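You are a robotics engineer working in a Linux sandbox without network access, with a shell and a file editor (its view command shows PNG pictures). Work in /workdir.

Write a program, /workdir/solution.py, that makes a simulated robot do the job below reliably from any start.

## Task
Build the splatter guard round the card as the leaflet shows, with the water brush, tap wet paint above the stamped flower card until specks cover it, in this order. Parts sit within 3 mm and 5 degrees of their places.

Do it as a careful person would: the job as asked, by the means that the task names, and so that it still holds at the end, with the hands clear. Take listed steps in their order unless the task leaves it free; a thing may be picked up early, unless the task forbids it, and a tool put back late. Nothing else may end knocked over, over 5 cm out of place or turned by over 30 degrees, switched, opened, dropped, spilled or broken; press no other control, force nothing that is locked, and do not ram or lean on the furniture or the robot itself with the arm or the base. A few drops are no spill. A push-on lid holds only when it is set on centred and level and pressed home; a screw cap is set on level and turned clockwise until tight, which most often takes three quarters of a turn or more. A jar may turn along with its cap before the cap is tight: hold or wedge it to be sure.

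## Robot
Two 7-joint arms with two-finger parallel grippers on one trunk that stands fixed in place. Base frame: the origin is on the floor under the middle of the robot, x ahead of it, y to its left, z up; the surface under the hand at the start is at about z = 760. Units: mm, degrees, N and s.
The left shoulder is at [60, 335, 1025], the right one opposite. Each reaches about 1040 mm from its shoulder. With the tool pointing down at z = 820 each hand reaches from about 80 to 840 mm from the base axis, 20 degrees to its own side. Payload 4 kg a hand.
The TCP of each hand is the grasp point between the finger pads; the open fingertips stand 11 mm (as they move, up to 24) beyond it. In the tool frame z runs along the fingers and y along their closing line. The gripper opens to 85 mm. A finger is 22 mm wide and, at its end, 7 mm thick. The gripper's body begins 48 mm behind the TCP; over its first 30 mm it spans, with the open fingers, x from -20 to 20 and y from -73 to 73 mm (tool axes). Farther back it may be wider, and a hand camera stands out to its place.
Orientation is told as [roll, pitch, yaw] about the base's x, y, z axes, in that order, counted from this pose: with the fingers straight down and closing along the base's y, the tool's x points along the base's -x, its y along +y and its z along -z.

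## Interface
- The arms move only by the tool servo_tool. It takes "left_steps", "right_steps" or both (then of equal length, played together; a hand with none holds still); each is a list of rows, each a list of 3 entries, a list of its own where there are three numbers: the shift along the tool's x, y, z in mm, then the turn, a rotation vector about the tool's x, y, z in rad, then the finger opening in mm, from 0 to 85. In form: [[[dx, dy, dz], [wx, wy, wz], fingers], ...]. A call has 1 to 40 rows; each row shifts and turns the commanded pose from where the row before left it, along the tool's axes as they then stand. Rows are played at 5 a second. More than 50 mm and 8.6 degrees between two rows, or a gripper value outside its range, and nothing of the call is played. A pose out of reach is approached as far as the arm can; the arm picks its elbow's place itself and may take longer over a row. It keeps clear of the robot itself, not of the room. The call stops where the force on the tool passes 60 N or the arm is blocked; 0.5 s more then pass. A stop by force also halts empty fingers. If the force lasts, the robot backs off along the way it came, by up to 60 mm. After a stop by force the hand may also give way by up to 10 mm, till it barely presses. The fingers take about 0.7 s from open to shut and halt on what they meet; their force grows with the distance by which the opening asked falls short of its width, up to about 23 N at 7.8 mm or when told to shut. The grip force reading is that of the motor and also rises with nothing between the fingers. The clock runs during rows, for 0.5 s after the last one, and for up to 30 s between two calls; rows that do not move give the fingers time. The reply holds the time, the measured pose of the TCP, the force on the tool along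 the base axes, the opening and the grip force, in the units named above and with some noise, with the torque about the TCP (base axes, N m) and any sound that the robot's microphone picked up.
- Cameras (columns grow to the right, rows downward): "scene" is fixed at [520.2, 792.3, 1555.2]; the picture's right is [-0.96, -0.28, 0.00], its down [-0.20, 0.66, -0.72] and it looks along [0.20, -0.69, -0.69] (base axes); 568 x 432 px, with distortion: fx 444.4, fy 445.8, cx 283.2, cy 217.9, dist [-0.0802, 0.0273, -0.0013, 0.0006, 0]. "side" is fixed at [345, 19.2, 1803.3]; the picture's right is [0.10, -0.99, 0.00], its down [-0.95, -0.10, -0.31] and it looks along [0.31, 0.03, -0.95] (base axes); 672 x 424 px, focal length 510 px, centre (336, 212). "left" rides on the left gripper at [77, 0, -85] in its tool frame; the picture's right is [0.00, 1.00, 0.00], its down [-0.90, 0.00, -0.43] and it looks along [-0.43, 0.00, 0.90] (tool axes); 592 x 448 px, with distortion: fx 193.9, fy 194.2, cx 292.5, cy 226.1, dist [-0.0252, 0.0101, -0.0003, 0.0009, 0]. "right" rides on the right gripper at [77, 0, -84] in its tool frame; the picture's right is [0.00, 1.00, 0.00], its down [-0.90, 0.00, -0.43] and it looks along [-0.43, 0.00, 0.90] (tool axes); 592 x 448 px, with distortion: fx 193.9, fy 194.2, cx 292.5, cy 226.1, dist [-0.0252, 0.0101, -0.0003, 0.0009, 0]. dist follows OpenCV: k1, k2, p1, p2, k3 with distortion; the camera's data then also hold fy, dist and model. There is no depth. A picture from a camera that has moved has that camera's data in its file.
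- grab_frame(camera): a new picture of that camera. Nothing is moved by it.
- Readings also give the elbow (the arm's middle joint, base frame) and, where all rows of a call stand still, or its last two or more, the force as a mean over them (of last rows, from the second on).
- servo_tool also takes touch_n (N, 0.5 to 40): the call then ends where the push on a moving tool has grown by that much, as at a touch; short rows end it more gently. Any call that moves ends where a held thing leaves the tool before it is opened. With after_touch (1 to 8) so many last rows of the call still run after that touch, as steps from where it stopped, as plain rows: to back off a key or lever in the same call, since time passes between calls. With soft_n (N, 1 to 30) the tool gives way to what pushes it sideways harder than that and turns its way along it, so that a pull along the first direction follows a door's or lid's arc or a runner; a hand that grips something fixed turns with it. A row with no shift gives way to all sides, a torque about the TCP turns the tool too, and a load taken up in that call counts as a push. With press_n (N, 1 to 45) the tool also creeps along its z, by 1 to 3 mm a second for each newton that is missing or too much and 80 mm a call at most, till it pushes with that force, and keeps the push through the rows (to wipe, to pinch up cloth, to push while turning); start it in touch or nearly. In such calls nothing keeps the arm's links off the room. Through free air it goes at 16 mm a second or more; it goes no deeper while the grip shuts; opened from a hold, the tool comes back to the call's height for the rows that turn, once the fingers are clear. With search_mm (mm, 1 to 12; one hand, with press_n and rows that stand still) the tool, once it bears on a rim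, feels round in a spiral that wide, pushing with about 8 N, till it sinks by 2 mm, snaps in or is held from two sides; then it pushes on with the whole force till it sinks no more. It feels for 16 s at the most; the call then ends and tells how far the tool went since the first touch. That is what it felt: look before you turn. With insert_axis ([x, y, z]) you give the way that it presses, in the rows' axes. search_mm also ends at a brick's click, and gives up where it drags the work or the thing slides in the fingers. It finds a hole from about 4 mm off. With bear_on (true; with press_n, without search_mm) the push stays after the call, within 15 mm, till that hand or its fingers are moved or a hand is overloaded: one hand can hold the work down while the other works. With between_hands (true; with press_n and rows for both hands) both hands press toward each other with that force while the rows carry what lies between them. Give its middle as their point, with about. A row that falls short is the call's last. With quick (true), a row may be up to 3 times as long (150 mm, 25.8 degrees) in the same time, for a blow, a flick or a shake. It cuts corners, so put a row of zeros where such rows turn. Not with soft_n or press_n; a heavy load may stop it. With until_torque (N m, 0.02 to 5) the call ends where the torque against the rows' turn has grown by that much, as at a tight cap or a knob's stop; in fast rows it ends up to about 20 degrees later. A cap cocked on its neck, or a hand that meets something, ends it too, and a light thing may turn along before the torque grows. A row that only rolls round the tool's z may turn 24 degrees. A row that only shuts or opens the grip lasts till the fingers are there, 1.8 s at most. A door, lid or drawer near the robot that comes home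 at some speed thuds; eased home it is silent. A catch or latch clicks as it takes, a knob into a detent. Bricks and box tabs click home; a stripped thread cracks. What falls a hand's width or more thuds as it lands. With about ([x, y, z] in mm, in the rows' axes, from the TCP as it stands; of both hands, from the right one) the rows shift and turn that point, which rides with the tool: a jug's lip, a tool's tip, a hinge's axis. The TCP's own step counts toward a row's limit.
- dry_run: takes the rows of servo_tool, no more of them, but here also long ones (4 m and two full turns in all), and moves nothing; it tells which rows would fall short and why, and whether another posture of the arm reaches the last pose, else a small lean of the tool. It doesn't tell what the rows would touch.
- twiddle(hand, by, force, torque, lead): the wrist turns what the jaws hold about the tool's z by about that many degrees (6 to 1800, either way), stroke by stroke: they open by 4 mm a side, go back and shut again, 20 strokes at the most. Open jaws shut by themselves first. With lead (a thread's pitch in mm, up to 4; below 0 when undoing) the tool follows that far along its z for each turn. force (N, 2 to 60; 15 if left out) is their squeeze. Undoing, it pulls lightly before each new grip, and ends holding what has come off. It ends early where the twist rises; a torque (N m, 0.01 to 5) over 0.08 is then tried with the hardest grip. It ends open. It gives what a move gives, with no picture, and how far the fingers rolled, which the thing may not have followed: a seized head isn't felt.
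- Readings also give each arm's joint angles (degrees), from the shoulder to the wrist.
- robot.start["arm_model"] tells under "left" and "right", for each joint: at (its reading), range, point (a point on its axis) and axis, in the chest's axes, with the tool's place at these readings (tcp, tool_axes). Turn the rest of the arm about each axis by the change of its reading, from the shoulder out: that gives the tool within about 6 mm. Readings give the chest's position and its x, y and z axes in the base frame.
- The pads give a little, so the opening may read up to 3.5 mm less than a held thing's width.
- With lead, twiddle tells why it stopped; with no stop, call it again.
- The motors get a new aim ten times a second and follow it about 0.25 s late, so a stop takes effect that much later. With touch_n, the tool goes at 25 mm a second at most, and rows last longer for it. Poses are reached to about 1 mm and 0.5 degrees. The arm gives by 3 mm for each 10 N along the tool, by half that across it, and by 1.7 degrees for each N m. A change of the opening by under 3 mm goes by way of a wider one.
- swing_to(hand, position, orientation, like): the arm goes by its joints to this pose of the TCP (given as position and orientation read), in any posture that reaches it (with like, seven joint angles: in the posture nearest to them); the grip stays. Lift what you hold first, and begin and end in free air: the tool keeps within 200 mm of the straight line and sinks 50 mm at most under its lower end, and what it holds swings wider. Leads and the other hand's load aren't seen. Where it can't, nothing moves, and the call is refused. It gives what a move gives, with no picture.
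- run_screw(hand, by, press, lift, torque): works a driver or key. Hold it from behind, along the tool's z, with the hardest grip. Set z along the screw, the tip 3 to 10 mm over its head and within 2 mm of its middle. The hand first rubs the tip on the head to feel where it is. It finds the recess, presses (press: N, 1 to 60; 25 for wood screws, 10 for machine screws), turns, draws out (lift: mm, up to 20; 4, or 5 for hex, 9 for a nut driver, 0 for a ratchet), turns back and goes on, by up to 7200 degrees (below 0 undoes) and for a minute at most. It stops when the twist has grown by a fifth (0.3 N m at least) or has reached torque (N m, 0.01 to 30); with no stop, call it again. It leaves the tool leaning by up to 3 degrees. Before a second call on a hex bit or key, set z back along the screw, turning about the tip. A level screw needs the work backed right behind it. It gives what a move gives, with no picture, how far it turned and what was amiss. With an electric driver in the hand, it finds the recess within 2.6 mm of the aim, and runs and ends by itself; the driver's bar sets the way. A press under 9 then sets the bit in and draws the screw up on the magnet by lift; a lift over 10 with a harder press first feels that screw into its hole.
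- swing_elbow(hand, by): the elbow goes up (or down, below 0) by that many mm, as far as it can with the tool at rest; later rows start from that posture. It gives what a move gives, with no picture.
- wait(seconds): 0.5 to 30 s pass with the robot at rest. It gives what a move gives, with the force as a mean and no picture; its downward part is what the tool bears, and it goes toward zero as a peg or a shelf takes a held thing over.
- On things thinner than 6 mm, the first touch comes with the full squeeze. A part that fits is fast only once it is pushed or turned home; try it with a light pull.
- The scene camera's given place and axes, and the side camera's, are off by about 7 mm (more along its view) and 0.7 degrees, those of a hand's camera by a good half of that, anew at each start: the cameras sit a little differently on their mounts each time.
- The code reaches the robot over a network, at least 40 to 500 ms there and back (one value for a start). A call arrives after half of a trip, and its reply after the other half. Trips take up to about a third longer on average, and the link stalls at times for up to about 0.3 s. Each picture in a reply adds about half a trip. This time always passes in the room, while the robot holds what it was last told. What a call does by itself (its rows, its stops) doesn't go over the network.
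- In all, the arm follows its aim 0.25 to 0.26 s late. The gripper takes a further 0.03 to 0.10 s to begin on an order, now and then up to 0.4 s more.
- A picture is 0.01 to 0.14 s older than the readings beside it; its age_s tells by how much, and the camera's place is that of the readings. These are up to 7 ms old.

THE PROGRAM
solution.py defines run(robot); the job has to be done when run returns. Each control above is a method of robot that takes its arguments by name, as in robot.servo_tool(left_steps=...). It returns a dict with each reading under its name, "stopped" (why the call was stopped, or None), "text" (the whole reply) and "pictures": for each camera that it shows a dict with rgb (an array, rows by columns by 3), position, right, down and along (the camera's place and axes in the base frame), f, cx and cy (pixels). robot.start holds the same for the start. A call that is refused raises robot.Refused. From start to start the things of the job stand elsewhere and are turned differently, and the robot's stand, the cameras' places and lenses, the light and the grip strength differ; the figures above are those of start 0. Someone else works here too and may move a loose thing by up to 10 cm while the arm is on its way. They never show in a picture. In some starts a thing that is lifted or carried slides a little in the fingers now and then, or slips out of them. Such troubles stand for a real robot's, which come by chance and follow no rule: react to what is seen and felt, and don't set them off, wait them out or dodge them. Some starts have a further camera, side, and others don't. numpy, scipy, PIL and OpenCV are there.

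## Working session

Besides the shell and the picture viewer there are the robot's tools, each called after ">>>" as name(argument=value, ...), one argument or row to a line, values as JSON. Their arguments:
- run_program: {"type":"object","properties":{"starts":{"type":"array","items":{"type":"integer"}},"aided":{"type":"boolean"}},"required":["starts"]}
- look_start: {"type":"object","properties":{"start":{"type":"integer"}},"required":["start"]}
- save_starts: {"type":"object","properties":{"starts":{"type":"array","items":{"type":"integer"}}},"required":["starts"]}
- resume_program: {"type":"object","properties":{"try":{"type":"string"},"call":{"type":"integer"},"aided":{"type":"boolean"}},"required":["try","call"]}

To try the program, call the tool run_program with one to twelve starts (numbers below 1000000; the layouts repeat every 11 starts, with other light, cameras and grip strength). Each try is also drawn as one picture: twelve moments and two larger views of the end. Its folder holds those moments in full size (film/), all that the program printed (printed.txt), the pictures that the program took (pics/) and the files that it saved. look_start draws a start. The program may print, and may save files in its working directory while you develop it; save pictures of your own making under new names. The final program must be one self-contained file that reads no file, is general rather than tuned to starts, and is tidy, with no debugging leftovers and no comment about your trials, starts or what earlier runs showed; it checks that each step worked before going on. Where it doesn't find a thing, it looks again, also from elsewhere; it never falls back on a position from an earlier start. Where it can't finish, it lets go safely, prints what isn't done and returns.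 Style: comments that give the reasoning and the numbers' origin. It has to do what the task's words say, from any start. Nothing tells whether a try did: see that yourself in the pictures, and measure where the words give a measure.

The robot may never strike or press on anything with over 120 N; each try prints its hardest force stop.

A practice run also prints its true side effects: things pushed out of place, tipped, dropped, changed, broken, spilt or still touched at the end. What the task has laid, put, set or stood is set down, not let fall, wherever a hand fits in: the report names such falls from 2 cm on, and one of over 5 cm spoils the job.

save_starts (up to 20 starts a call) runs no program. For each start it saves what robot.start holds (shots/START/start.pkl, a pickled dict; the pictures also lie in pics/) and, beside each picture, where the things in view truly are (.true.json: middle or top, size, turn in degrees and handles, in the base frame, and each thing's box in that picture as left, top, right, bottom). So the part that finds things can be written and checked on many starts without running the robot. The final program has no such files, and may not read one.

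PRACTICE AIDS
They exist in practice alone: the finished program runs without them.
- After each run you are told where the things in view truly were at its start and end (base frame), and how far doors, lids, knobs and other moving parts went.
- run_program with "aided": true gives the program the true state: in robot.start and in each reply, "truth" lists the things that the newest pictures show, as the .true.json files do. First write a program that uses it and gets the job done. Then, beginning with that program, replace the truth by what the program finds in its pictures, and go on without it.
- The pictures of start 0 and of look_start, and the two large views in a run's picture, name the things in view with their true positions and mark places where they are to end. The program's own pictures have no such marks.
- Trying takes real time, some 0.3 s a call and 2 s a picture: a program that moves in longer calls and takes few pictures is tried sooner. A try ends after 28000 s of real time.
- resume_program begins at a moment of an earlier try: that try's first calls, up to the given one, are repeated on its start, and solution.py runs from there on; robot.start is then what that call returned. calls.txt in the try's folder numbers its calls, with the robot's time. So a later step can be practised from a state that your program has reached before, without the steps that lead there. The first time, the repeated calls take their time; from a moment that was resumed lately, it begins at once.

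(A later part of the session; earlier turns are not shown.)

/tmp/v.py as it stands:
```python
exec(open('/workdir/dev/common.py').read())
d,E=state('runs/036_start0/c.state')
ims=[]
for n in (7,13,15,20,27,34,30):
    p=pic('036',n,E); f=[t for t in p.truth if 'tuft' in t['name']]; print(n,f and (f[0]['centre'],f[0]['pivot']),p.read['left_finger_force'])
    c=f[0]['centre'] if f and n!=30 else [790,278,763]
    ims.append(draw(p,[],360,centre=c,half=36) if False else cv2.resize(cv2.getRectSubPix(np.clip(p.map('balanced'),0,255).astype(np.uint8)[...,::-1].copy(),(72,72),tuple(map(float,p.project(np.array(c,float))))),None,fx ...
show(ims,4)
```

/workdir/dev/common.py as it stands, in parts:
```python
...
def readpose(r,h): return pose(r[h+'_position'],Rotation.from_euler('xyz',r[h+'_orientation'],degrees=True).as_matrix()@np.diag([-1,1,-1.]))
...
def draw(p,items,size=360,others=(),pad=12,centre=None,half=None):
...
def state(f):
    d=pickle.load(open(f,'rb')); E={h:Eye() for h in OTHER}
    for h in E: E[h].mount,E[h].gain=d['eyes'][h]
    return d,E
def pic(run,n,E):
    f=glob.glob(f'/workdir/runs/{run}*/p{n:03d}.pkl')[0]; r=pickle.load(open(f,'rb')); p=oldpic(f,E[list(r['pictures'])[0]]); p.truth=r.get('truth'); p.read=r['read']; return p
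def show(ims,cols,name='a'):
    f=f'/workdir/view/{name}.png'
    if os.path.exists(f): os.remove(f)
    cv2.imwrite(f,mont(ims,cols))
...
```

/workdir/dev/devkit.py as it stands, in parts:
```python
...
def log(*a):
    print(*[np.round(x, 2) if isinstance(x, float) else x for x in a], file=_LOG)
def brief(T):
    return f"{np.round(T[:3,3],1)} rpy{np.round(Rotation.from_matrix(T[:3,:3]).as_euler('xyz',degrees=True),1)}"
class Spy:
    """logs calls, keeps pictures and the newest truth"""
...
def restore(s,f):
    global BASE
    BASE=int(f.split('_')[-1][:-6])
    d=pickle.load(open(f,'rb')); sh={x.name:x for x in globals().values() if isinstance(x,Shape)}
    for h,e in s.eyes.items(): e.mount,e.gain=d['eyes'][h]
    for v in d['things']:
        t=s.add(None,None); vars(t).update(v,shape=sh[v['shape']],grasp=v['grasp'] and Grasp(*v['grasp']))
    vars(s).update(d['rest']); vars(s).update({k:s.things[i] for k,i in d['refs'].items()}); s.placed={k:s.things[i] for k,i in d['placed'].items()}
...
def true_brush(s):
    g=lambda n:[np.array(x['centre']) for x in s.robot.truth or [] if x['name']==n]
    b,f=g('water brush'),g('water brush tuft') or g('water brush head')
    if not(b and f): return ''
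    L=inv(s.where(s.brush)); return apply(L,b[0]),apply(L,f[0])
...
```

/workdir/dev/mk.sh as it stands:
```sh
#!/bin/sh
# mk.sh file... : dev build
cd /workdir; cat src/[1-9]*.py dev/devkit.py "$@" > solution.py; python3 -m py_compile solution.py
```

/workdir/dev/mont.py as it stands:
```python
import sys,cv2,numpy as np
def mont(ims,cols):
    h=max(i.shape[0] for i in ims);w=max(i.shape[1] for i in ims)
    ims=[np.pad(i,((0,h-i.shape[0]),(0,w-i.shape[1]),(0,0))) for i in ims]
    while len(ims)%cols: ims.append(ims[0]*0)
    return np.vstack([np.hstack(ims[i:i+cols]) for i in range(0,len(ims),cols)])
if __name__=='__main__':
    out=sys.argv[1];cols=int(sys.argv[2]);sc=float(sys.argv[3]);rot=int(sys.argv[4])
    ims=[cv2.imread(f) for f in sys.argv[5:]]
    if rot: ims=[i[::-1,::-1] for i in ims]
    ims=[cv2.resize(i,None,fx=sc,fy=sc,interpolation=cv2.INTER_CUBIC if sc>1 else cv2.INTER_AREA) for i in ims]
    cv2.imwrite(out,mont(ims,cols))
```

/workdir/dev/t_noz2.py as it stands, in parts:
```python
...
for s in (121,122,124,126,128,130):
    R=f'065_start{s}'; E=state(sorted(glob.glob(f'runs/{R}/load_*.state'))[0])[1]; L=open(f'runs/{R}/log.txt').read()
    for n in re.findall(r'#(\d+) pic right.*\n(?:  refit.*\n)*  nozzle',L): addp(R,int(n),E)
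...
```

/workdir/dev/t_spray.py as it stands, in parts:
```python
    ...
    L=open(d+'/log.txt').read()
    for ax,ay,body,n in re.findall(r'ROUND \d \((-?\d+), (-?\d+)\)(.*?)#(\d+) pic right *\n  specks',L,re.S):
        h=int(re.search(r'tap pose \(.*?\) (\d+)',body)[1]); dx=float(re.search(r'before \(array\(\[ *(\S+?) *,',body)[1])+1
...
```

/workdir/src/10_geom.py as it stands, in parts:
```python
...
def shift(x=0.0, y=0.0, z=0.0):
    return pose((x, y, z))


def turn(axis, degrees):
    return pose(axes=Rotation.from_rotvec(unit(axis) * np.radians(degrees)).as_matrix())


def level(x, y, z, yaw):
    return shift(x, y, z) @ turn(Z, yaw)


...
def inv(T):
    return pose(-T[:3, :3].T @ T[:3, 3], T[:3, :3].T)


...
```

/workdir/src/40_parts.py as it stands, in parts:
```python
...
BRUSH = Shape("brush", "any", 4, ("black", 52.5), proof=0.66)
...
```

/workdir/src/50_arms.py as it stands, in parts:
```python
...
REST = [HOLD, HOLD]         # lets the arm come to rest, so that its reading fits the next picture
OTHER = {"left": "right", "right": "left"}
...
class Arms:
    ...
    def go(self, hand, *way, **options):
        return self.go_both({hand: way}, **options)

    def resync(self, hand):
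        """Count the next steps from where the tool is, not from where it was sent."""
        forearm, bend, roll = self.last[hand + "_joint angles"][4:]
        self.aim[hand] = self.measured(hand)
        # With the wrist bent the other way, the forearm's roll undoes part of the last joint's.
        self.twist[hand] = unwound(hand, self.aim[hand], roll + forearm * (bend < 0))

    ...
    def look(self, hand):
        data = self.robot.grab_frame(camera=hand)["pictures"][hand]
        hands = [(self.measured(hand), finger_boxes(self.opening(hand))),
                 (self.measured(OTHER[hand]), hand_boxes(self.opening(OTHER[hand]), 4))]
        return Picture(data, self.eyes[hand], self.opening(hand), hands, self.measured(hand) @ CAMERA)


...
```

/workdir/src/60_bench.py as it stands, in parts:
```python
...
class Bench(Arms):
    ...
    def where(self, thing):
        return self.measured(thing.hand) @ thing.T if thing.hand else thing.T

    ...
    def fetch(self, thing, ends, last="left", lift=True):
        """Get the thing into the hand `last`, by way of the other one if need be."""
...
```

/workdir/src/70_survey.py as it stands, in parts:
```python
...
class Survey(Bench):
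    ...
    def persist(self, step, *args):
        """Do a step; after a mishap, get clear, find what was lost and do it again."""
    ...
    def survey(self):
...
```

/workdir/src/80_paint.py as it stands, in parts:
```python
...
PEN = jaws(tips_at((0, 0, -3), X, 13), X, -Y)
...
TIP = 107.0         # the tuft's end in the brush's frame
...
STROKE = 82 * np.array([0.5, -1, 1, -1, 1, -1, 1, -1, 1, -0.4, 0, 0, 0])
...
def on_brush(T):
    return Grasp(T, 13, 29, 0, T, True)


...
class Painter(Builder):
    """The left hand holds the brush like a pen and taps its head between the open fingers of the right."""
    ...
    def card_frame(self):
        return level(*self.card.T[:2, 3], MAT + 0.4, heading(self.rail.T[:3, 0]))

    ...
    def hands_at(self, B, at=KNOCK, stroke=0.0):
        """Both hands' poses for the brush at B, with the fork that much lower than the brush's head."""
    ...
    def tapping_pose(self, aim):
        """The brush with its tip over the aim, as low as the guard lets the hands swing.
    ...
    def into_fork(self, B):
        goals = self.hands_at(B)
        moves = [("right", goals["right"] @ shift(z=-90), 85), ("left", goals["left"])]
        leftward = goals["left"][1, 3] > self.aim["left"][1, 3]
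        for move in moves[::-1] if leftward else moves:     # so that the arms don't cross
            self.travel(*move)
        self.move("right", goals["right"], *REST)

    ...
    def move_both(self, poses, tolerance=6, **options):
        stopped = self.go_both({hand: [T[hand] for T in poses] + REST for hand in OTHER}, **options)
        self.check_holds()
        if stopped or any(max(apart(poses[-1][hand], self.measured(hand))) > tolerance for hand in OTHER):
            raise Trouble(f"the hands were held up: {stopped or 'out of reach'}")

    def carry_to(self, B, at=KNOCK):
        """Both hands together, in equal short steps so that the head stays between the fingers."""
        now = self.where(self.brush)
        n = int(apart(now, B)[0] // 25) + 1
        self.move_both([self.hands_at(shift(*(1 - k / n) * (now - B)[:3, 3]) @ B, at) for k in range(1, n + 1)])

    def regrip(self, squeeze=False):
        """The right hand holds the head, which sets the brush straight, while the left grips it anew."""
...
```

```bash
cd /workdir && cat > dev/t_creep.py <<'E'
import re,glob,numpy as np,collections,sys
np.set_printoptions(precision=1,suppress=True,linewidth=170)
R=[]
for d in sorted(sum((glob.glob(f'/workdir/runs/{a}_start*') for a in sys.argv[1:]),[])):
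    try: L=open(d+'/log.txt').read().split('\n')
    except: continue
    b=None;o=[]
    for l in L:
        if l.startswith('  pinch left'): light=float(l.split()[2]); 
        n=[float(x) for x in re.findall(r'-?\d+\.?\d*',l)]
        if l.startswith('  before') : b=n if len(n)==7 else None
        if l.startswith('  after') and b and len(n)==7:
            R.append((light,b[6],n[0],b[2],n[1]-b[0],n[3]-b[2],n[6]-b[5])); o.append(f'{light:.1f}/{(b[6]+n[0])/2:.1f}:{n[3]-b[2]:.0f},{n[1]-b[0]:.0f}')
    if o: print(d.split('/')[-1],*o)
R=np.array(R); F=(R[:,1]+R[:,2])/2
for lo,hi in ((0,3.5),(3.5,4.25),(4.25,5),(5,5.75),(5.75,6.5),(6.5,8),(8,20)):
    m=(F>=lo)&(F<hi)
    if m.any(): print(lo,hi,m.sum(),'dz mean',R[m,5].mean().round(1),'min',R[m,5].min().round(1),'max',R[m,5].max().round(1),'dx mean',R[m,4].mean().round(1),'max',R[m,4].max().round(1),'z before min',R[m,3].min())
E
python3 dev/t_creep.py 06[5-9] 07[0-6]
```

```text
067_start121 11.4/4.7:-3,2 11.0/7.8:0,2 11.2/5.8:-4,3 11.2/4.5:-6,2 11.0/5.8:-2,2 11.0/5.8:-1,2 11.2/4.6:-3,3 11.2/5.0:-3,2 11.4/5.4:-2,3
067_start122 11.0/6.5:-3,3 10.8/5.3:-4,1 10.8/5.3:-2,0
067_start124 10.6/5.6:-3,3 10.6/4.9:-3,6 10.6/6.3:-3,3 10.6/5.0:-5,6 10.6/5.2:-2,3 10.6/5.9:-2,2 10.6/6.3:-3,5 10.8/5.1:-3,2 10.6/6.0:-2,4
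067_start125 11.8/4.9:-4,3
067_start128 10.6/5.4:-3,5 10.6/5.1:-3,2 10.6/5.0:-2,3 10.4/5.7:-3,2 10.4/5.5:-2,-0 10.7/4.7:-2,2 10.5/6.5:-4,5 10.5/5.2:-3,6 10.5/6.1:-2,2
072_start107 10.5/6.7:-2,2 10.9/5.3:-5,6 10.6/6.5:-2,2 10.6/6.3:-1,2 10.6/5.8:-2,2 10.6/5.4:-3,3 10.6/6.2:-2,3 10.6/5.5:-4,4 10.6/6.2:-1,1 10.6/5.3:-4,3 10.6/6.0:-1,3 10.6/5.5:-2,3
072_start111 11.4/5.8:-1,0 11.4/5.3:-2,3 11.5/5.3:-2,-1 11.6/5.2:-2,3 11.6/3.7:-2,-1 11.8/4.5:-4,-5 11.6/4.6:-2,2 11.4/5.5:-1,5 11.3/6.3:-2,3 11.3/6.0:-3,3 11.7/4.8:-5,1
072_start132 11.1/5.8:-3,3 11.1/5.3:-3,2 11.3/6.8:-1,1 11.0/5.8:-3,2 11.0/5.8:-3,3 11.0/4.8:-4,3 11.2/5.4:-4,3
072_start134 11.6/5.2:-2,4 11.2/4.8:-5,4 11.0/5.7:-3,4 11.0/5.0:-4,5 11.0/5.2:-5,4 11.0/5.1:-4,4 11.0/5.5:-1,2 11.0/6.7:-2,3 11.4/4.8:-4,5 10.9/5.4:-3,4
072_start136 10.9/4.8:-2,2 11.0/3.9:-4,1 11.0/4.8:-3,2 11.0/5.0:-3,4 11.0/4.8:-3,5 10.9/5.2:-7,4 10.5/6.8:-1,4 10.8/5.8:-4,7 10.8/4.6:-4,3
072_start138 10.3/5.5:-2,3 10.3/5.2:-7,7 10.3/5.2:-4,5 10.3/5.2:-2,2 10.3/5.0:-4,3 10.3/4.9:-3,3 10.3/5.2:-2,2 10.3/5.4:-2,4 10.3/5.3:-5,1 10.3/5.9:-4,5 10.3/4.9:-4,4 10.3/5.6:-3,2
072_start140 11.4/6.6:-1,2 11.4/5.0:-4,4 11.4/5.6:-4,4 11.4/5.3:-2,2 11.4/5.7:-1,2 11.4/5.1:-2,3 11.4/5.4:-3,3 11.4/5.3:-3,2 11.7/4.9:-4,4 11.3/6.5:-1,3
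072_start142 11.8/5.4:-5,5 11.8/5.8:-3,4 11.5/7.6:-3,3 11.5/6.1:-1,1 11.5/5.2:-4,6 11.8/5.5:-3,5 11.8/5.4:-3,2 11.8/5.4:-3,4 11.8/5.9:-2,3 11.8/4.6:-5,6 11.8/5.3:-4,7
075_start132 0.0/7.0:-2,2
075_start134 11.2/6.7:-2,2
075_start136 11.0/5.5:-3,3
075_start138 10.3/5.0:-3,-0
076_start132 11.0/6.3:-2,3 0.0/7.0:-2,2 0.0/5.8:-3,4 0.0/7.3:-2,-2 0.0/10.6:-1,3 0.0/9.8:-1,4 0.0/12.9:-1,2
076_start134 10.9/6.2:-3,6 10.9/5.4:-5,4 11.3/5.0:-5,3 11.5/4.0:-4,-0 11.5/5.3:-3,6 11.5/4.9:-2,3 10.8/5.6:-3,3
076_start136 11.2/4.7:-3,2
076_start138 10.3/5.0:-2,-0 10.3/5.4:-5,3 10.3/5.1:-2,4 10.3/5.4:-4,7 10.3/5.1:-4,4 10.3/5.2:-5,8 10.3/5.0:-3,3
3.5 4.25 3 dz mean -3.1 min -3.9 max -1.9 dx mean 0.1 max 1.3 z before min -0.88
4.25 5 25 dz mean -3.6 min -5.8 max -1.7 dx mean 2.9 max 6.5 z before min -1.44
5 5.75 66 dz mean -3.1 min -7.0 max -1.0 dx mean 3.4 max 7.6 z before min -1.73
5.75 6.5 28 dz mean -2.3 min -4.5 max -0.8 dx mean 2.9 max 7.5 z before min -1.39
6.5 8 14 dz mean -2.0 min -3.9 max 0.0 dx mean 2.3 max 4.9 z before min -1.38
8 20 3 dz mean -1.2 min -1.4 max -1.0 dx mean 3.0 max 4.0 z before min -1.16
```

```bash
cd /workdir && cat dev/v.py; grep -n "" runs/077_start222/calls.txt | sed -n '306,311p' | cut -c1-400; ls runs/077_start222 | grep -v "^p[0-9]\|new\|card" | tr '\n' ' '; python3 - <<'E'
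exec(open('/workdir/dev/common.py').read())
import re
R='077_start222'
d,E=state(sorted(glob.glob(f'runs/{R}/load*.state'))[0])
L=open(f'runs/{R}/log.txt').read().split('\n')
ns=[(int(re.match(r'#(\d+)',a)[1]),b) for a,b in zip(L,L[1:]) if 'pic right' in a and b.startswith('  nozzle')]
ims=[]
for n,b in ns[:20]:
    p=pic(R,n,E); B=readpose(p.read,'left')@inv(PEN)
    im=draw(p,[(BRUSH,B)],300,pad=25); cv2.putText(im,f'{n} {b[8:]}',(5,18),0,.5,(0,255,255),1); ims.append(im)
show(ims,5)
E
```

```text
import pickle,sys,cv2,numpy as np
ims=[]
for a in sys.argv[1:]:
    if '_' in a: d=a; continue
    r=pickle.load(open(f'/workdir/runs/{d}/p{int(a):03d}.pkl','rb'))
    im=np.ascontiguousarray(np.array(list(r['pictures'].values())[0]['rgb'],np.uint8)[...,::-1]); cv2.putText(im,a,(5,20),0,.7,(0,255,255),2); ims.append(im)
n=2 if len(ims) in(2,4) else 3
while len(ims)%n and len(ims)>1: ims.append(ims[0]*0)
cv2.imwrite('/workdir/view/a.png',np.vstack([np.hstack(ims[i:i+n]) for i in range(0,len(ims),n)]))
306:306 654.2 s servo_tool
307:307 654.4 s grab_frame
308:308 656.9 s servo_tool
309:309 658.1 s servo_tool
310:310 662.6 s servo_tool
311:311 668.4 s servo_tool
back_111.state bar_219.state bar_244.state calls.txt film film.png left_post_47.state left_side_146.state load_283.state load_351.state load_393.state load_429.state load_456.state load_492.state load_529.state load_570.state log.txt lost_309.state pics printed.txt put_593.state right_post_76.state right_side_168.state solution.py top_189.state 
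```

View /workdir/view/a.png

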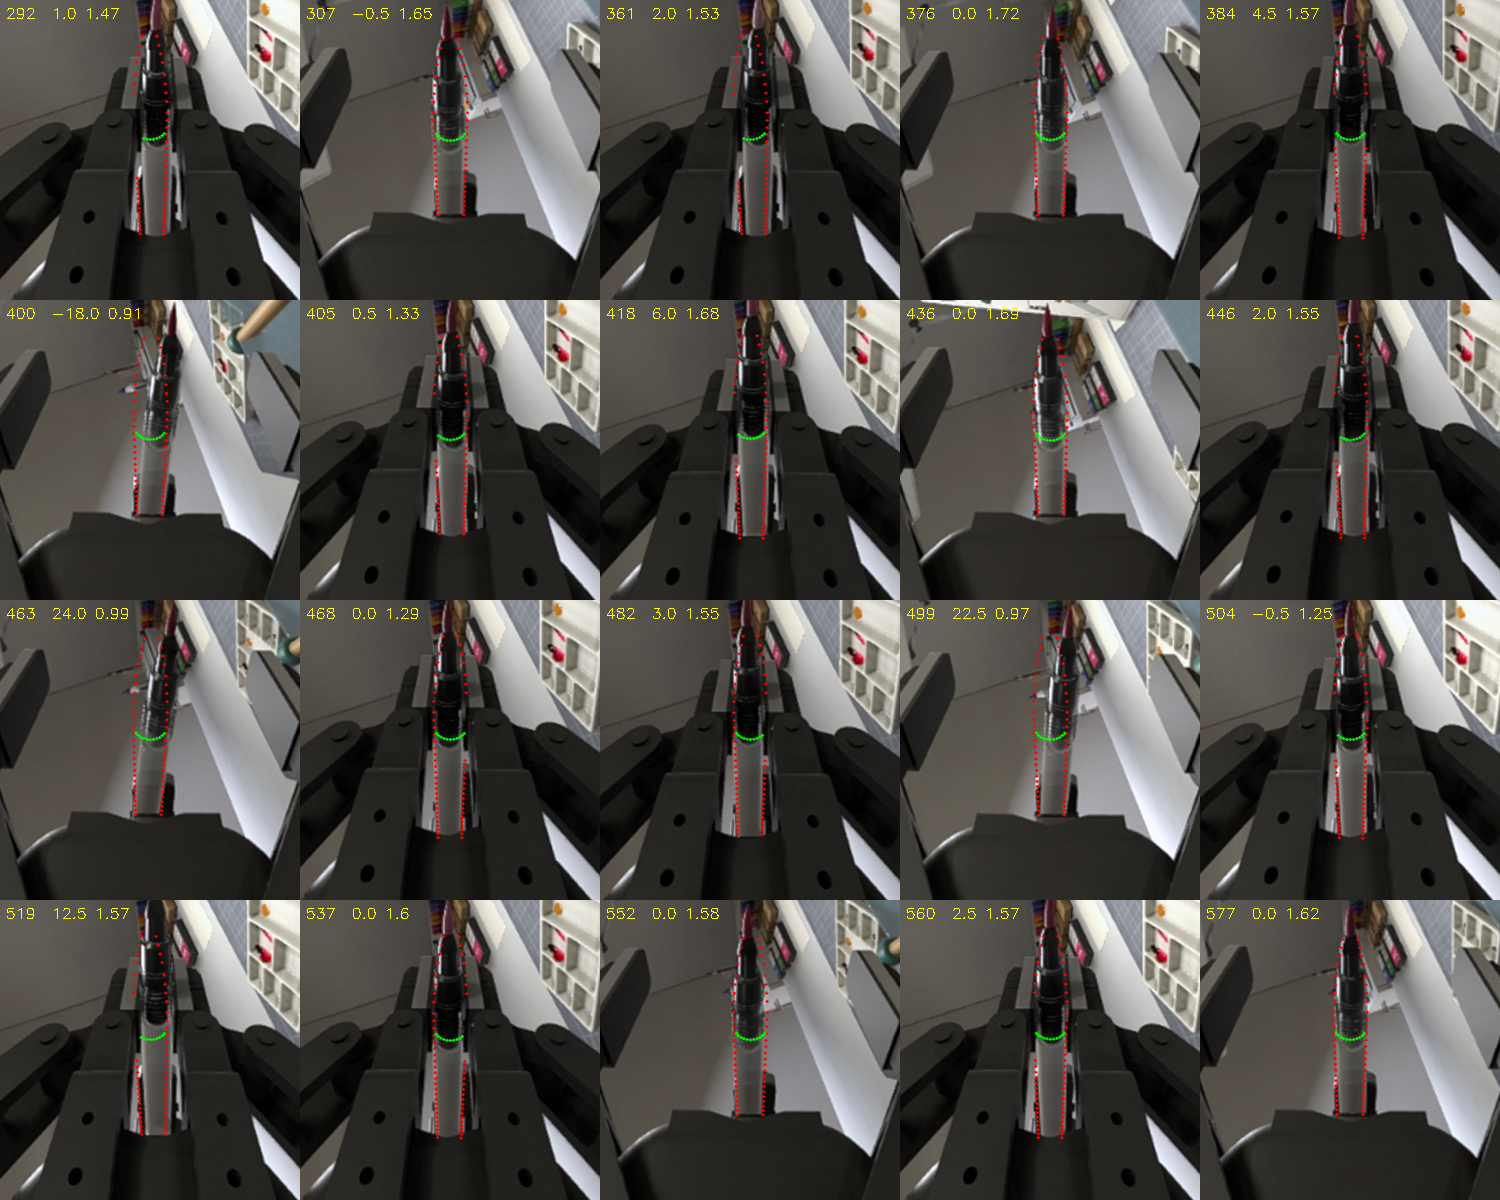

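```bash
cd /workdir && cat > dev/main_h.py <<'E'
import traceback
def run(robot):
    j=Painter(Spy(robot)); restore(j,'/workdir/runs/077_start222/load_283.state')
    try:
        j.light=11.12; j.order={'left':11.12,'right':85.}; j.brush.T=inv(PEN); j.brush.grasp=on_brush(PEN)
        for h in OTHER: j.resync(h)
        B=j.tapping_pose((20,0)); j.aim=j.hands_at(B)
        log(brief(B),brief(j.where(j.brush)),true_brush(j))
        for k in range(ROUNDS):
            j.move_both([j.hands_at(B, stroke=s) for s in ST], 16, quick=True, step=149, swing=25)
            log("  after", j.last["left_finger_force"], j.look("right") and true_brush(j))
    except Exception: log(traceback.format_exc())
    print(open('log.txt').read()[-3000:])
ROUNDS=1; ST=STROKE
E
dev/mk.sh dev/main_h.py
```

```text
(no output)
```

>>> resume_program(
  try="077_start222",
  call=307,
  aided=true,
)

```text
start 222: the program ran to its end; ended at 659 s after 2 calls; force stops 0; side effects: none; picture: runs/078_start222/film.png
truly, at the start (base frame, mm): grooved post middle [470.0, -250.0, 778.0], turned 117.0 degrees; long guard panel middle [625.0, -93.0, 805.0], turned -1.0 degrees; grooved post middle [603.0, -244.0, 783.0], turned -79.0 degrees; long guard panel middle [625.0, -131.0, 805.0], turned -1.0 degrees; short guard panel middle [620.0, -169.0, 798.0], turned -1.0 degrees; wooden guard brace middle [618.0, -405.0, 765.0], turned 169.0 degrees; wooden tapping rod middle [619.0, -293.0, 786.0], turned -91.0 degrees; water brush middle [660.0, 16.0, 770.0], turned 90.0 degrees; stamped flower card middle [693.0, 178.0, 763.0], its own corners [[585.0, 222.0, 763.0], [586.0, 133.0, 763.0], [802.0, 135.0, 763.0], [801.0, 223.0, 763.0]], 100% lying open; water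 brush head middle [590.0, 16.0, 770.0], turned 90.0 degrees; small project board middle [620.0, -193.0, 773.0], turned -91.0 degrees; cutting mat middle [751.0, 250.0, 761.0], turned -90.0 degrees; green guard rail middle [826.0, 179.0, 770.0], turned -90.0 degrees; sponge middle [795.0, -425.0, 776.0]
truly, at the end (base frame, mm): grooved post middle [826.0, 99.0, 808.0], turned 180.0 degrees; long guard panel middle [715.0, 260.0, 799.0], turned 0.0 degrees; grooved post middle [827.0, 259.0, 808.0], turned 180.0 degrees; long guard panel middle [716.0, 98.0, 799.0], turned 0.0 degrees; short guard panel middle [827.0, 179.0, 806.0], turned 90.0 degrees; wooden guard brace middle [827.0, 179.0, 842.0], turned -90.0 degrees; wooden tapping rod middle [646.0, 179.0, 823.0], turned 0.0 degrees; water brush middle [653.0, 263.0, 952.0], turned 120.0 degrees; stamped flower card middle [693.0, 178.0, 763.0], its own corners [[585.0, 222.0, 763.0], [586.0, 133.0, 763.0], [802.0, 135.0, 763.0], [801.0, 223.0, 763.0]], 100% lying open; water brush head middle [694.0, 207.0, 945.0], turned 120.0 degrees; water brush tuft middle [713.0, 182.0, 942.0], turned to -0.0 degrees (shut 0.0, open 65.0); cutting mat middle [751.0, 250.0, 761.0], turned -90.0 degrees; green guard rail middle [826.0, 179.0, 770.0], turned -90.0 degrees; porcelain palette middle [670.0, 435.0, 771.0], turned -55.0 degrees; splatter guard leaflet middle [934.0, 260.0, 902.0], turned -90.0 degrees; brush cover middle [906.0, -6.0, 771.0], turned 20.0 degrees
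truly, parts that move: water brush tuft turns from 0 (shut) to 65 (open) degrees: 0.1 at the start, -0.1 to 0.1 on the way, -0 at the end
  tap pose (20, 0) 170
[653.2 264.4 953.8] rpy[-16.   11.  -55.1] [653.3 264.  954.4] rpy[-15.9  10.9 -55.3] (array([-0.88,  0.51, -0.45]), array([100.03,  -0.37,   0.49]))
#284 t658.4  L15 [638.6, 282.7, 955.8] F[0.3, -0.2, -0.7] w13.1 q[-52, 58, -39, 105, -76, 48, 135] e1251 R15 [694.6, 211.0, 940.5] F[0.6, 0.2, -0.1] w85.2 q[22, 61, -36, 87, -16, -41, -60] e1231 {'quick': 1.0}  
#285 pic right 
  after 5.7 (array([ 0.74,  0.21, -1.96]), array([101.56,   0.1 ,   7.88]))
```

```bash
cd /workdir; cat > dev/main_h.py <<'E'
import traceback
def run(robot):
    j=Painter(Spy(robot)); S=int(os.getcwd().split('start')[-1]); todo=[(f,st) for _ in range(7) for f in (0.35,0,-0.35) for st in ('full',)]
    ST={'full':STROKE}
    def rounds():
        j.fetch(j.brush,lambda g:0 if g.final and g.plain[2,0]>0 else np.inf)
        B=j.card_frame()@level(20,0,170,-55)@turn(Y,11)@turn(X,-16)@shift(-TIP); j.tapping_pose=lambda aim:B
        j.into_fork(B); j.regrip(True); light=j.light
        while todo:
            f,st=todo.pop(0)
            def pinch(h):
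                o=light+f if h=='left' else light-1
                j.go(h,o+4.6,o,*REST); return True
            j.pinch=pinch
            try: j.regrip()
            finally: del j.pinch
            j.carry_to(B)
            for k in range(2):
                j.look('right'); a=true_brush(j); F=j.last['left_finger_force']
                if k and a and (a[0][2]<-6 or a[0][0]>8): break
                log('TRY',round(light+f,2),F,st,k)
                j.move_both([j.hands_at(B, stroke=s) for s in ST[st]], 16, quick=True, step=149, swing=25)
                for h in OTHER: j.resync(h)
                j.look('right'); b=true_brush(j)
                if a and b: log('DATA',round(light+f,2),F,j.last['left_finger_force'],k,*a[0].round(1),a[1][2].round(1),*b[0].round(1),b[1][2].round(1),st)
    try:
        j.survey(); j.persist(rounds)
    except Exception: log(traceback.format_exc())
E
dev/mk.sh dev/main_h.py; python3 dev/lint.py | grep -v unused
```

```text
unknown self attrs {'HEADINGS'}
```

>>> run_program(
  starts=[222,217,220,221,215,218],
  aided=true,
)

```text
start 222: the program ran to its end; ended at 219 s after 122 calls; force stops 0; side effects: none; picture: runs/079_start222/film.png
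truly, at the start (base frame, mm): grooved post middle [470.0, -250.0, 778.0], turned 117.0 degrees; long guard panel middle [625.0, -93.0, 805.0], turned -1.0 degrees; grooved post middle [603.0, -244.0, 783.0], turned -79.0 degrees; long guard panel middle [625.0, -131.0, 805.0], turned -1.0 degrees; short guard panel middle [620.0, -169.0, 798.0], turned -1.0 degrees; wooden guard brace middle [618.0, -405.0, 765.0], turned 169.0 degrees; wooden tapping rod middle [619.0, -293.0, 786.0], turned -91.0 degrees; water brush middle [660.0, 16.0, 770.0], turned 90.0 degrees; stamped flower card middle [693.0, 178.0, 763.0], its own corners [[585.0, 222.0, 763.0], [586.0, 133.0, 763.0], [802.0, 135.0, 763.0], [801.0, 223.0, 763.0]], 100% lying open; water brush head middle [590.0, 16.0, 770.0], turned 90.0 degrees; small project board middle [620.0, -193.0, 773.0], turned -91.0 degrees; cutting mat middle [751.0, 250.0, 761.0], turned -90.0 degrees; green guard rail middle [826.0, 179.0, 770.0], turned -90.0 degrees; sponge middle [795.0, -425.0, 776.0]
truly, at the end (base frame, mm): grooved post middle [470.0, -250.0, 778.0], turned 117.0 degrees; long guard panel middle [625.0, -93.0, 805.0], turned -1.0 degrees; grooved post middle [603.0, -244.0, 783.0], turned -79.0 degrees; long guard panel middle [625.0, -131.0, 805.0], turned -1.0 degrees; short guard panel middle [620.0, -169.0, 798.0], turned -1.0 degrees; wooden guard brace middle [618.0, -405.0, 765.0], turned 169.0 degrees; wooden tapping rod middle [619.0, -293.0, 786.0], turned -91.0 degrees; water brush middle [616.0, 307.0, 770.0], turned 15.0 degrees; stamped flower card middle [693.0, 178.0, 763.0], its own corners [[585.0, 222.0, 763.0], [586.0, 133.0, 763.0], [802.0, 135.0, 763.0], [801.0, 223.0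, 763.0]], 100% lying open; water brush head middle [597.0, 374.0, 770.0], turned 15.0 degrees; cutting mat middle [751.0, 250.0, 761.0], turned -90.0 degrees; green guard rail middle [826.0, 179.0, 770.0], turned -90.0 degrees; porcelain palette middle [670.0, 435.0, 771.0], turned -55.0 degrees; splatter guard leaflet middle [934.0, 260.0, 902.0], turned -90.0 degrees; brush cover middle [906.0, -6.0, 771.0], turned 20.0 degrees; paper offcut middle [906.0, 505.0, 763.0], its own corners [[860.0, 542.0, 763.0], [852.0, 482.0, 763.0], [951.0, 469.0, 763.0], [959.0, 528.0, 763.0]], 100% lying open
truly, parts that move: water brush tuft turns from 0 (shut) to 65 (open) degrees: 0 at the start, 0 to 0.3 on the way, 0.3 at the end
Mishap: the brush left the left hand.

start 217: the program ran to its end; ended at 823 s after 513 calls; force stops 0; side effects: none; picture: runs/079_start217/film.png
truly, at the start (base frame, mm): grooved post middle [520.0, -170.0, 795.0], turned 9.0 degrees; long guard panel middle [590.0, 1.0, 805.0], turned -2.0 degrees; grooved post middle [669.0, -153.0, 810.0], turned 10.0 degrees; long guard panel middle [589.0, -37.0, 805.0], turned -2.0 degrees; short guard panel middle [583.0, -75.0, 798.0], turned -2.0 degrees; wooden guard brace middle [536.0, -299.0, 765.0], turned -6.0 degrees; wooden tapping rod middle [579.0, -199.0, 786.0], turned -92.0 degrees; water brush middle [610.0, 116.0, 770.0], turned 90.0 degrees; stamped flower card middle [643.0, 278.0, 763.0], its own corners [[535.0, 322.0, 763.0], [536.0, 233.0, 763.0], [752.0, 235.0, 763.0], [751.0, 323.0, 763.0]], 100% lying open; small project board middle [582.0, -99.0, 773.0], turned -92.0 degrees; water brush head middle [540.0, 116.0, 770.0], turned 90.0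 degrees; sponge middle [745.0, -325.0, 776.0]; paper towel middle [775.0, -180.0, 760.0], its own corners [[721.0, -119.0, 760.0], [710.0, -229.0, 760.0], [829.0, -241.0, 760.0], [840.0, -132.0, 760.0]], 100% lying open; rinse jar middle [800.0, -50.0, 801.0], turned -90.0 degrees; water jug middle [890.0, -310.0, 832.0], turned -30.0 degrees
truly, at the end (base frame, mm): grooved post middle [520.0, -170.0, 795.0], turned 9.0 degrees; long guard panel middle [590.0, 1.0, 805.0], turned -2.0 degrees; grooved post middle [669.0, -153.0, 810.0], turned 10.0 degrees; long guard panel middle [589.0, -37.0, 805.0], turned -2.0 degrees; short guard panel middle [583.0, -75.0, 798.0], turned -2.0 degrees; wooden guard brace middle [536.0, -299.0, 765.0], turned -6.0 degrees; wooden tapping rod middle [579.0, -199.0, 786.0], turned -92.0 degrees; water brush middle [603.0, 364.0, 952.0], turned 120.0 degrees; stamped flower card middle [643.0, 278.0, 763.0], its own corners [[535.0, 322.0, 763.0], [536.0, 233.0, 763.0], [752.0, 235.0, 763.0], [751.0, 323.0, 763.0]], 100% lying open; water brush head middle [644.0, 309.0, 944.0], turned 120.0 degrees; water brush tuft middle [663.0, 284.0, 941.0], turned to 0.0 degrees (shut 0.0, open 65.0); cutting mat middle [701.0, 350.0, 761.0], turned -90.0 degrees; green guard rail middle [776.0, 279.0, 770.0], turned -90.0 degrees; porcelain palette middle [620.0, 535.0, 771.0], turned -55.0 degrees; splatter guard leaflet middle [884.0, 360.0, 902.0], turned -90.0 degrees; brush cover middle [856.0, 94.0, 771.0], turned 20.0 degrees
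truly, parts that move: water brush tuft turns from 0 (shut) to 65 (open) degrees: 0 at the start, -0.1 to 0.4 on the way, 0 at the end

start 220: the program ran to its end; ended at 217 s after 142 calls; force stops 0; side effects: none; picture: runs/079_start220/film.png
truly, at the start (base frame, mm): grooved post middle [617.0, -103.0, 812.0], turned -90.0 degrees; long guard panel middle [691.0, 15.0, 805.0], turned 0.0 degrees; grooved post middle [618.0, -248.0, 801.0], turned -38.0 degrees; long guard panel middle [691.0, -23.0, 805.0], turned 0.0 degrees; short guard panel middle [687.0, -61.0, 798.0], turned 0.0 degrees; wooden guard brace middle [687.0, -150.0, 774.0], turned 0.0 degrees; wooden tapping rod middle [687.0, -186.0, 786.0], turned -90.0 degrees; water brush middle [710.0, 116.0, 770.0], turned 90.0 degrees; stamped flower card middle [743.0, 279.0, 763.0], its own corners [[635.0, 322.0, 763.0], [636.0, 233.0, 763.0], [852.0, 235.0, 763.0], [851.0, 324.0, 763.0]], 100% lying open; water brush head middle [640.0, 116.0, 770.0], turned 90.0 degrees; small project board middle [687.0, -85.0, 773.0], turned -90.0 degrees; cutting mat middle [801.0, 350.0, 761.0], turned -90.0 degrees
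truly, at the end (base frame, mm): grooved post middle [617.0, -103.0, 812.0], turned -90.0 degrees; long guard panel middle [691.0, 15.0, 805.0], turned 0.0 degrees; grooved post middle [618.0, -248.0, 801.0], turned -38.0 degrees; long guard panel middle [691.0, -23.0, 805.0], turned 0.0 degrees; short guard panel middle [687.0, -61.0, 798.0], turned 0.0 degrees; wooden guard brace middle [687.0, -150.0, 774.0], turned 0.0 degrees; wooden tapping rod middle [687.0, -186.0, 786.0], turned -90.0 degrees; water brush middle [682.0, 423.0, 770.0], turned -166.0 degrees; stamped flower card middle [747.0, 255.0, 763.0], its own corners [[634.0, 282.0, 763.0], [647.0, 195.0, 763.0], [861.0, 228.0, 763.0], [847.0, 316.0, 763.0]], 100% lying open; cutting mat middle [801.0, 350.0, 761.0], turned -90.0 degrees; green guard rail middle [876.0, 279.0, 770.0], turned -90.0 degrees; water brush head middle [665.0, 490.0, 770.0], turned -166.0 degrees; splatter guard leaflet middle [984.0, 360.0, 902.0], turned -90.0 degrees; porcelain palette middle [720.0, 535.0, 771.0], turned -55.0 degrees; brush cover middle [956.0, 94.0, 771.0], turned 20.0 degrees; craft heat tool middle [1095.0, 250.0, 786.0], turned -90.0 degrees
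truly, parts that move: water brush tuft turns from 0 (shut) to 65 (open) degrees: 0 at the start, -0.3 to 0.3 on the way, -0.3 at the end
Mishap: the brush left the left hand.

start 221: the program ran to its end; ended at 669 s after 433 calls; force stops 0; side effects: none; picture: runs/079_start221/film.png
truly, at the start (base frame, mm): grooved post middle [741.0, -101.0, 774.0], turned -85.0 degrees; long guard panel middle [596.0, 8.0, 805.0], turned 0.0 degrees; grooved post middle [607.0, -244.0, 801.0], turned 145.0 degrees; long guard panel middle [595.0, -30.0, 805.0], turned 0.0 degrees; short guard panel middle [591.0, -68.0, 798.0], turned 0.0 degrees; wooden guard brace middle [591.0, -158.0, 774.0], turned 0.0 degrees; wooden tapping rod middle [591.0, -193.0, 786.0], turned -90.0 degrees; water brush middle [610.0, 116.0, 770.0], turned 90.0 degrees; stamped flower card middle [643.0, 278.0, 763.0], its own corners [[535.0, 322.0, 763.0], [536.0, 233.0, 763.0], [752.0, 235.0, 763.0], [751.0, 323.0, 763.0]], 100% lying open; water brush head middle [540.0, 116.0, 770.0], turned 90.0 degrees; small project board middle [591.0, -92.0, 773.0], turned -90.0 degrees; cutting mat middle [701.0, 350.0, 761.0], turned -90.0 degrees
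truly, at the end (base frame, mm): grooved post middle [741.0, -101.0, 774.0], turned -85.0 degrees; long guard panel middle [596.0, 8.0, 805.0], turned 0.0 degrees; grooved post middle [607.0, -244.0, 801.0], turned 145.0 degrees; long guard panel middle [595.0, -30.0, 805.0], turned 0.0 degrees; short guard panel middle [591.0, -68.0, 798.0], turned 0.0 degrees; wooden guard brace middle [591.0, -158.0, 774.0], turned 0.0 degrees; wooden tapping rod middle [591.0, -193.0, 786.0], turned -90.0 degrees; water brush middle [605.0, 361.0, 949.0], turned 50.0 degrees; stamped flower card middle [643.0, 278.0, 763.0], its own corners [[535.0, 322.0, 763.0], [536.0, 233.0, 763.0], [752.0, 235.0, 763.0], [751.0, 323.0, 763.0]], 100% lying open; water brush head middle [646.0, 305.0, 942.0], turned 50.0 degrees; water brush tuft middle [665.0, 280.0, 938.0], turned to -0.0 degrees (shut 0.0, open 65.0); cutting mat middle [701.0, 350.0, 761.0], turned -90.0 degrees; green guard rail middle [776.0, 279.0, 770.0], turned -90.0 degrees; porcelain palette middle [620.0, 535.0, 771.0], turned -55.0 degrees; splatter guard leaflet middle [884.0, 360.0, 902.0], turned -90.0 degrees; brush cover middle [856.0, 94.0, 771.0], turned 20.0 degrees
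truly, parts that move: water brush tuft turns from 0 (shut) to 65 (open) degrees: 0 at the start, -0.1 to 0.4 on the way, -0 at the end

start 215: the program ran to its end; ended at 682 s after 460 calls; force stops 0; side effects: none; picture: runs/079_start215/film.png
truly, at the start (base frame, mm): grooved post middle [547.0, -291.0, 801.0], turned -94.0 degrees; long guard panel middle [588.0, -38.0, 805.0], turned -1.0 degrees; grooved post middle [567.0, -150.0, 810.0], turned -134.0 degrees; long guard panel middle [587.0, -76.0, 805.0], turned -1.0 degrees; short guard panel middle [582.0, -114.0, 798.0], turned -1.0 degrees; wooden guard brace middle [580.0, -203.0, 774.0], turned -1.0 degrees; wooden tapping rod middle [580.0, -239.0, 786.0], turned -91.0 degrees; water brush middle [610.0, 66.0, 770.0], turned 90.0 degrees; stamped flower card middle [643.0, 228.0, 763.0], its own corners [[535.0, 272.0, 763.0], [536.0, 183.0, 763.0], [752.0, 185.0, 763.0], [751.0, 273.0, 763.0]], 100% lying open; sponge middle [745.0, -375.0, 776.0]; water brush head middle [540.0, 66.0, 770.0], turned 90.0 degrees; small project board middle [582.0, -138.0, 773.0], turned -91.0 degrees; paper towel middle [775.0, -230.0, 760.0], its own corners [[721.0, -169.0, 760.0], [710.0, -279.0, 760.0], [829.0, -291.0, 760.0], [840.0, -182.0, 760.0]], 100% lying open; water jug middle [890.0, -360.0, 832.0], turned -30.0 degrees; rinse jar middle [800.0, -100.0, 801.0], turned -90.0 degrees; cutting mat middle [701.0, 300.0, 761.0], turned -90.0 degrees
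truly, at the end (base frame, mm): grooved post middle [547.0, -291.0, 801.0], turned -94.0 degrees; long guard panel middle [588.0, -38.0, 805.0], turned -1.0 degrees; grooved post middle [567.0, -150.0, 810.0], turned -134.0 degrees; long guard panel middle [587.0, -76.0, 805.0], turned -1.0 degrees; short guard panel middle [582.0, -114.0, 798.0], turned -1.0 degrees; wooden guard brace middle [580.0, -203.0, 774.0], turned -1.0 degrees; wooden tapping rod middle [580.0, -239.0, 786.0], turned -91.0 degrees; water brush middle [606.0, 311.0, 949.0], turned 44.0 degrees; stamped flower card middle [643.0, 228.0, 763.0], its own corners [[535.0, 272.0, 763.0], [536.0, 183.0, 763.0], [752.0, 185.0, 763.0], [751.0, 273.0, 763.0]], 100% lying open; water brush head middle [647.0, 255.0, 943.0], turned 44.0 degrees; water brush tuft middle [666.0, 230.0, 940.0], turned to 0.0 degrees (shut 0.0, open 65.0); cutting mat middle [701.0, 300.0, 761.0], turned -90.0 degrees; green guard rail middle [776.0, 229.0, 770.0], turned -90.0 degrees; porcelain palette middle [620.0, 485.0, 771.0], turned -55.0 degrees; splatter guard leaflet middle [884.0, 310.0, 902.0], turned -90.0 degrees; brush cover middle [856.0, 44.0, 771.0], turned 20.0 degrees
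truly, parts that move: water brush tuft turns from 0 (shut) to 65 (open) degrees: 0 at the start, -0.1 to 0.3 on the way, 0 at the end

start 218: the program ran to its end; ended at 304 s after 198 calls; force stops 0; side effects: water brush/cap was dropped, not set down; picture: runs/079_start218/film.png
truly, at the start (base frame, mm): grooved post middle [622.0, -355.0, 801.0], turned -130.0 degrees; long guard panel middle [586.0, -103.0, 805.0], turned 0.0 degrees; grooved post middle [558.0, -364.0, 801.0], turned -77.0 degrees; long guard panel middle [586.0, -141.0, 805.0], turned 0.0 degrees; short guard panel middle [582.0, -179.0, 798.0], turned 0.0 degrees; wooden guard brace middle [583.0, -268.0, 774.0], turned 0.0 degrees; wooden tapping rod middle [583.0, -303.0, 786.0], turned -90.0 degrees; water brush middle [610.0, 16.0, 770.0], turned 90.0 degrees; stamped flower card middle [643.0, 178.0, 763.0], its own corners [[535.0, 222.0, 763.0], [536.0, 133.0, 763.0], [752.0, 135.0, 763.0], [751.0, 223.0, 763.0]], 100% lying open; water brush head middle [540.0, 16.0, 770.0], turned 90.0 degrees; small project board middle [582.0, -203.0, 773.0], turned -90.0 degrees; sponge middle [745.0, -425.0, 776.0]; black lamp head middle [905.0, -58.0, 1188.0], turned to -0.0 degrees (shut 0.0, open 35.0); cutting mat middle [701.0, 250.0, 761.0], turned -90.0 degrees; green guard rail middle [776.0, 179.0, 770.0], turned -90.0 degrees; paper towel middle [775.0, -280.0, 760.0], its own corners [[721.0, -219.0, 760.0], [710.0, -329.0, 760.0], [829.0, -341.0, 760.0], [840.0, -232.0, 760.0]], 100% lying open
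truly, at the end (base frame, mm): grooved post middle [622.0, -355.0, 801.0], turned -130.0 degrees; long guard panel middle [586.0, -103.0, 805.0], turned 0.0 degrees; grooved post middle [558.0, -364.0, 801.0], turned -77.0 degrees; long guard panel middle [586.0, -141.0, 805.0], turned 0.0 degrees; short guard panel middle [582.0, -179.0, 798.0], turned 0.0 degrees; wooden guard brace middle [583.0, -268.0, 774.0], turned 0.0 degrees; wooden tapping rod middle [583.0, -303.0, 786.0], turned -90.0 degrees; water brush middle [582.0, 219.0, 770.0], turned 171.0 degrees; stamped flower card middle [643.0, 178.0, 763.0], its own corners [[535.0, 222.0, 763.0], [536.0, 133.0, 763.0], [752.0, 135.0, 763.0], [751.0, 224.0, 763.0]], 100% lying open; water brush head middle [593.0, 288.0, 769.0], turned 171.0 degrees; water brush tuft middle [598.0, 319.0, 769.0], turned to -0.1 degrees (shut 0.0, open 65.0); cutting mat middle [701.0, 250.0, 761.0], turned -90.0 degrees; green guard rail middle [776.0, 179.0, 770.0], turned -90.0 degrees; porcelain palette middle [620.0, 435.0, 771.0], turned -55.0 degrees; splatter guard leaflet middle [884.0, 260.0, 902.0], turned -90.0 degrees; brush cover middle [856.0, -6.0, 771.0], turned 20.0 degrees
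truly, parts that move: black lamp head turns from 0 (shut) to 35 (open) degrees: -0 at the start, -0 to -0 on the way, -0 at the end; water brush tuft turns from 0 (shut) to 65 (open) degrees: 0 at the start, -0.1 to 0.3 on the way, -0.1 at the end
Mishap: the brush left the left hand.
```

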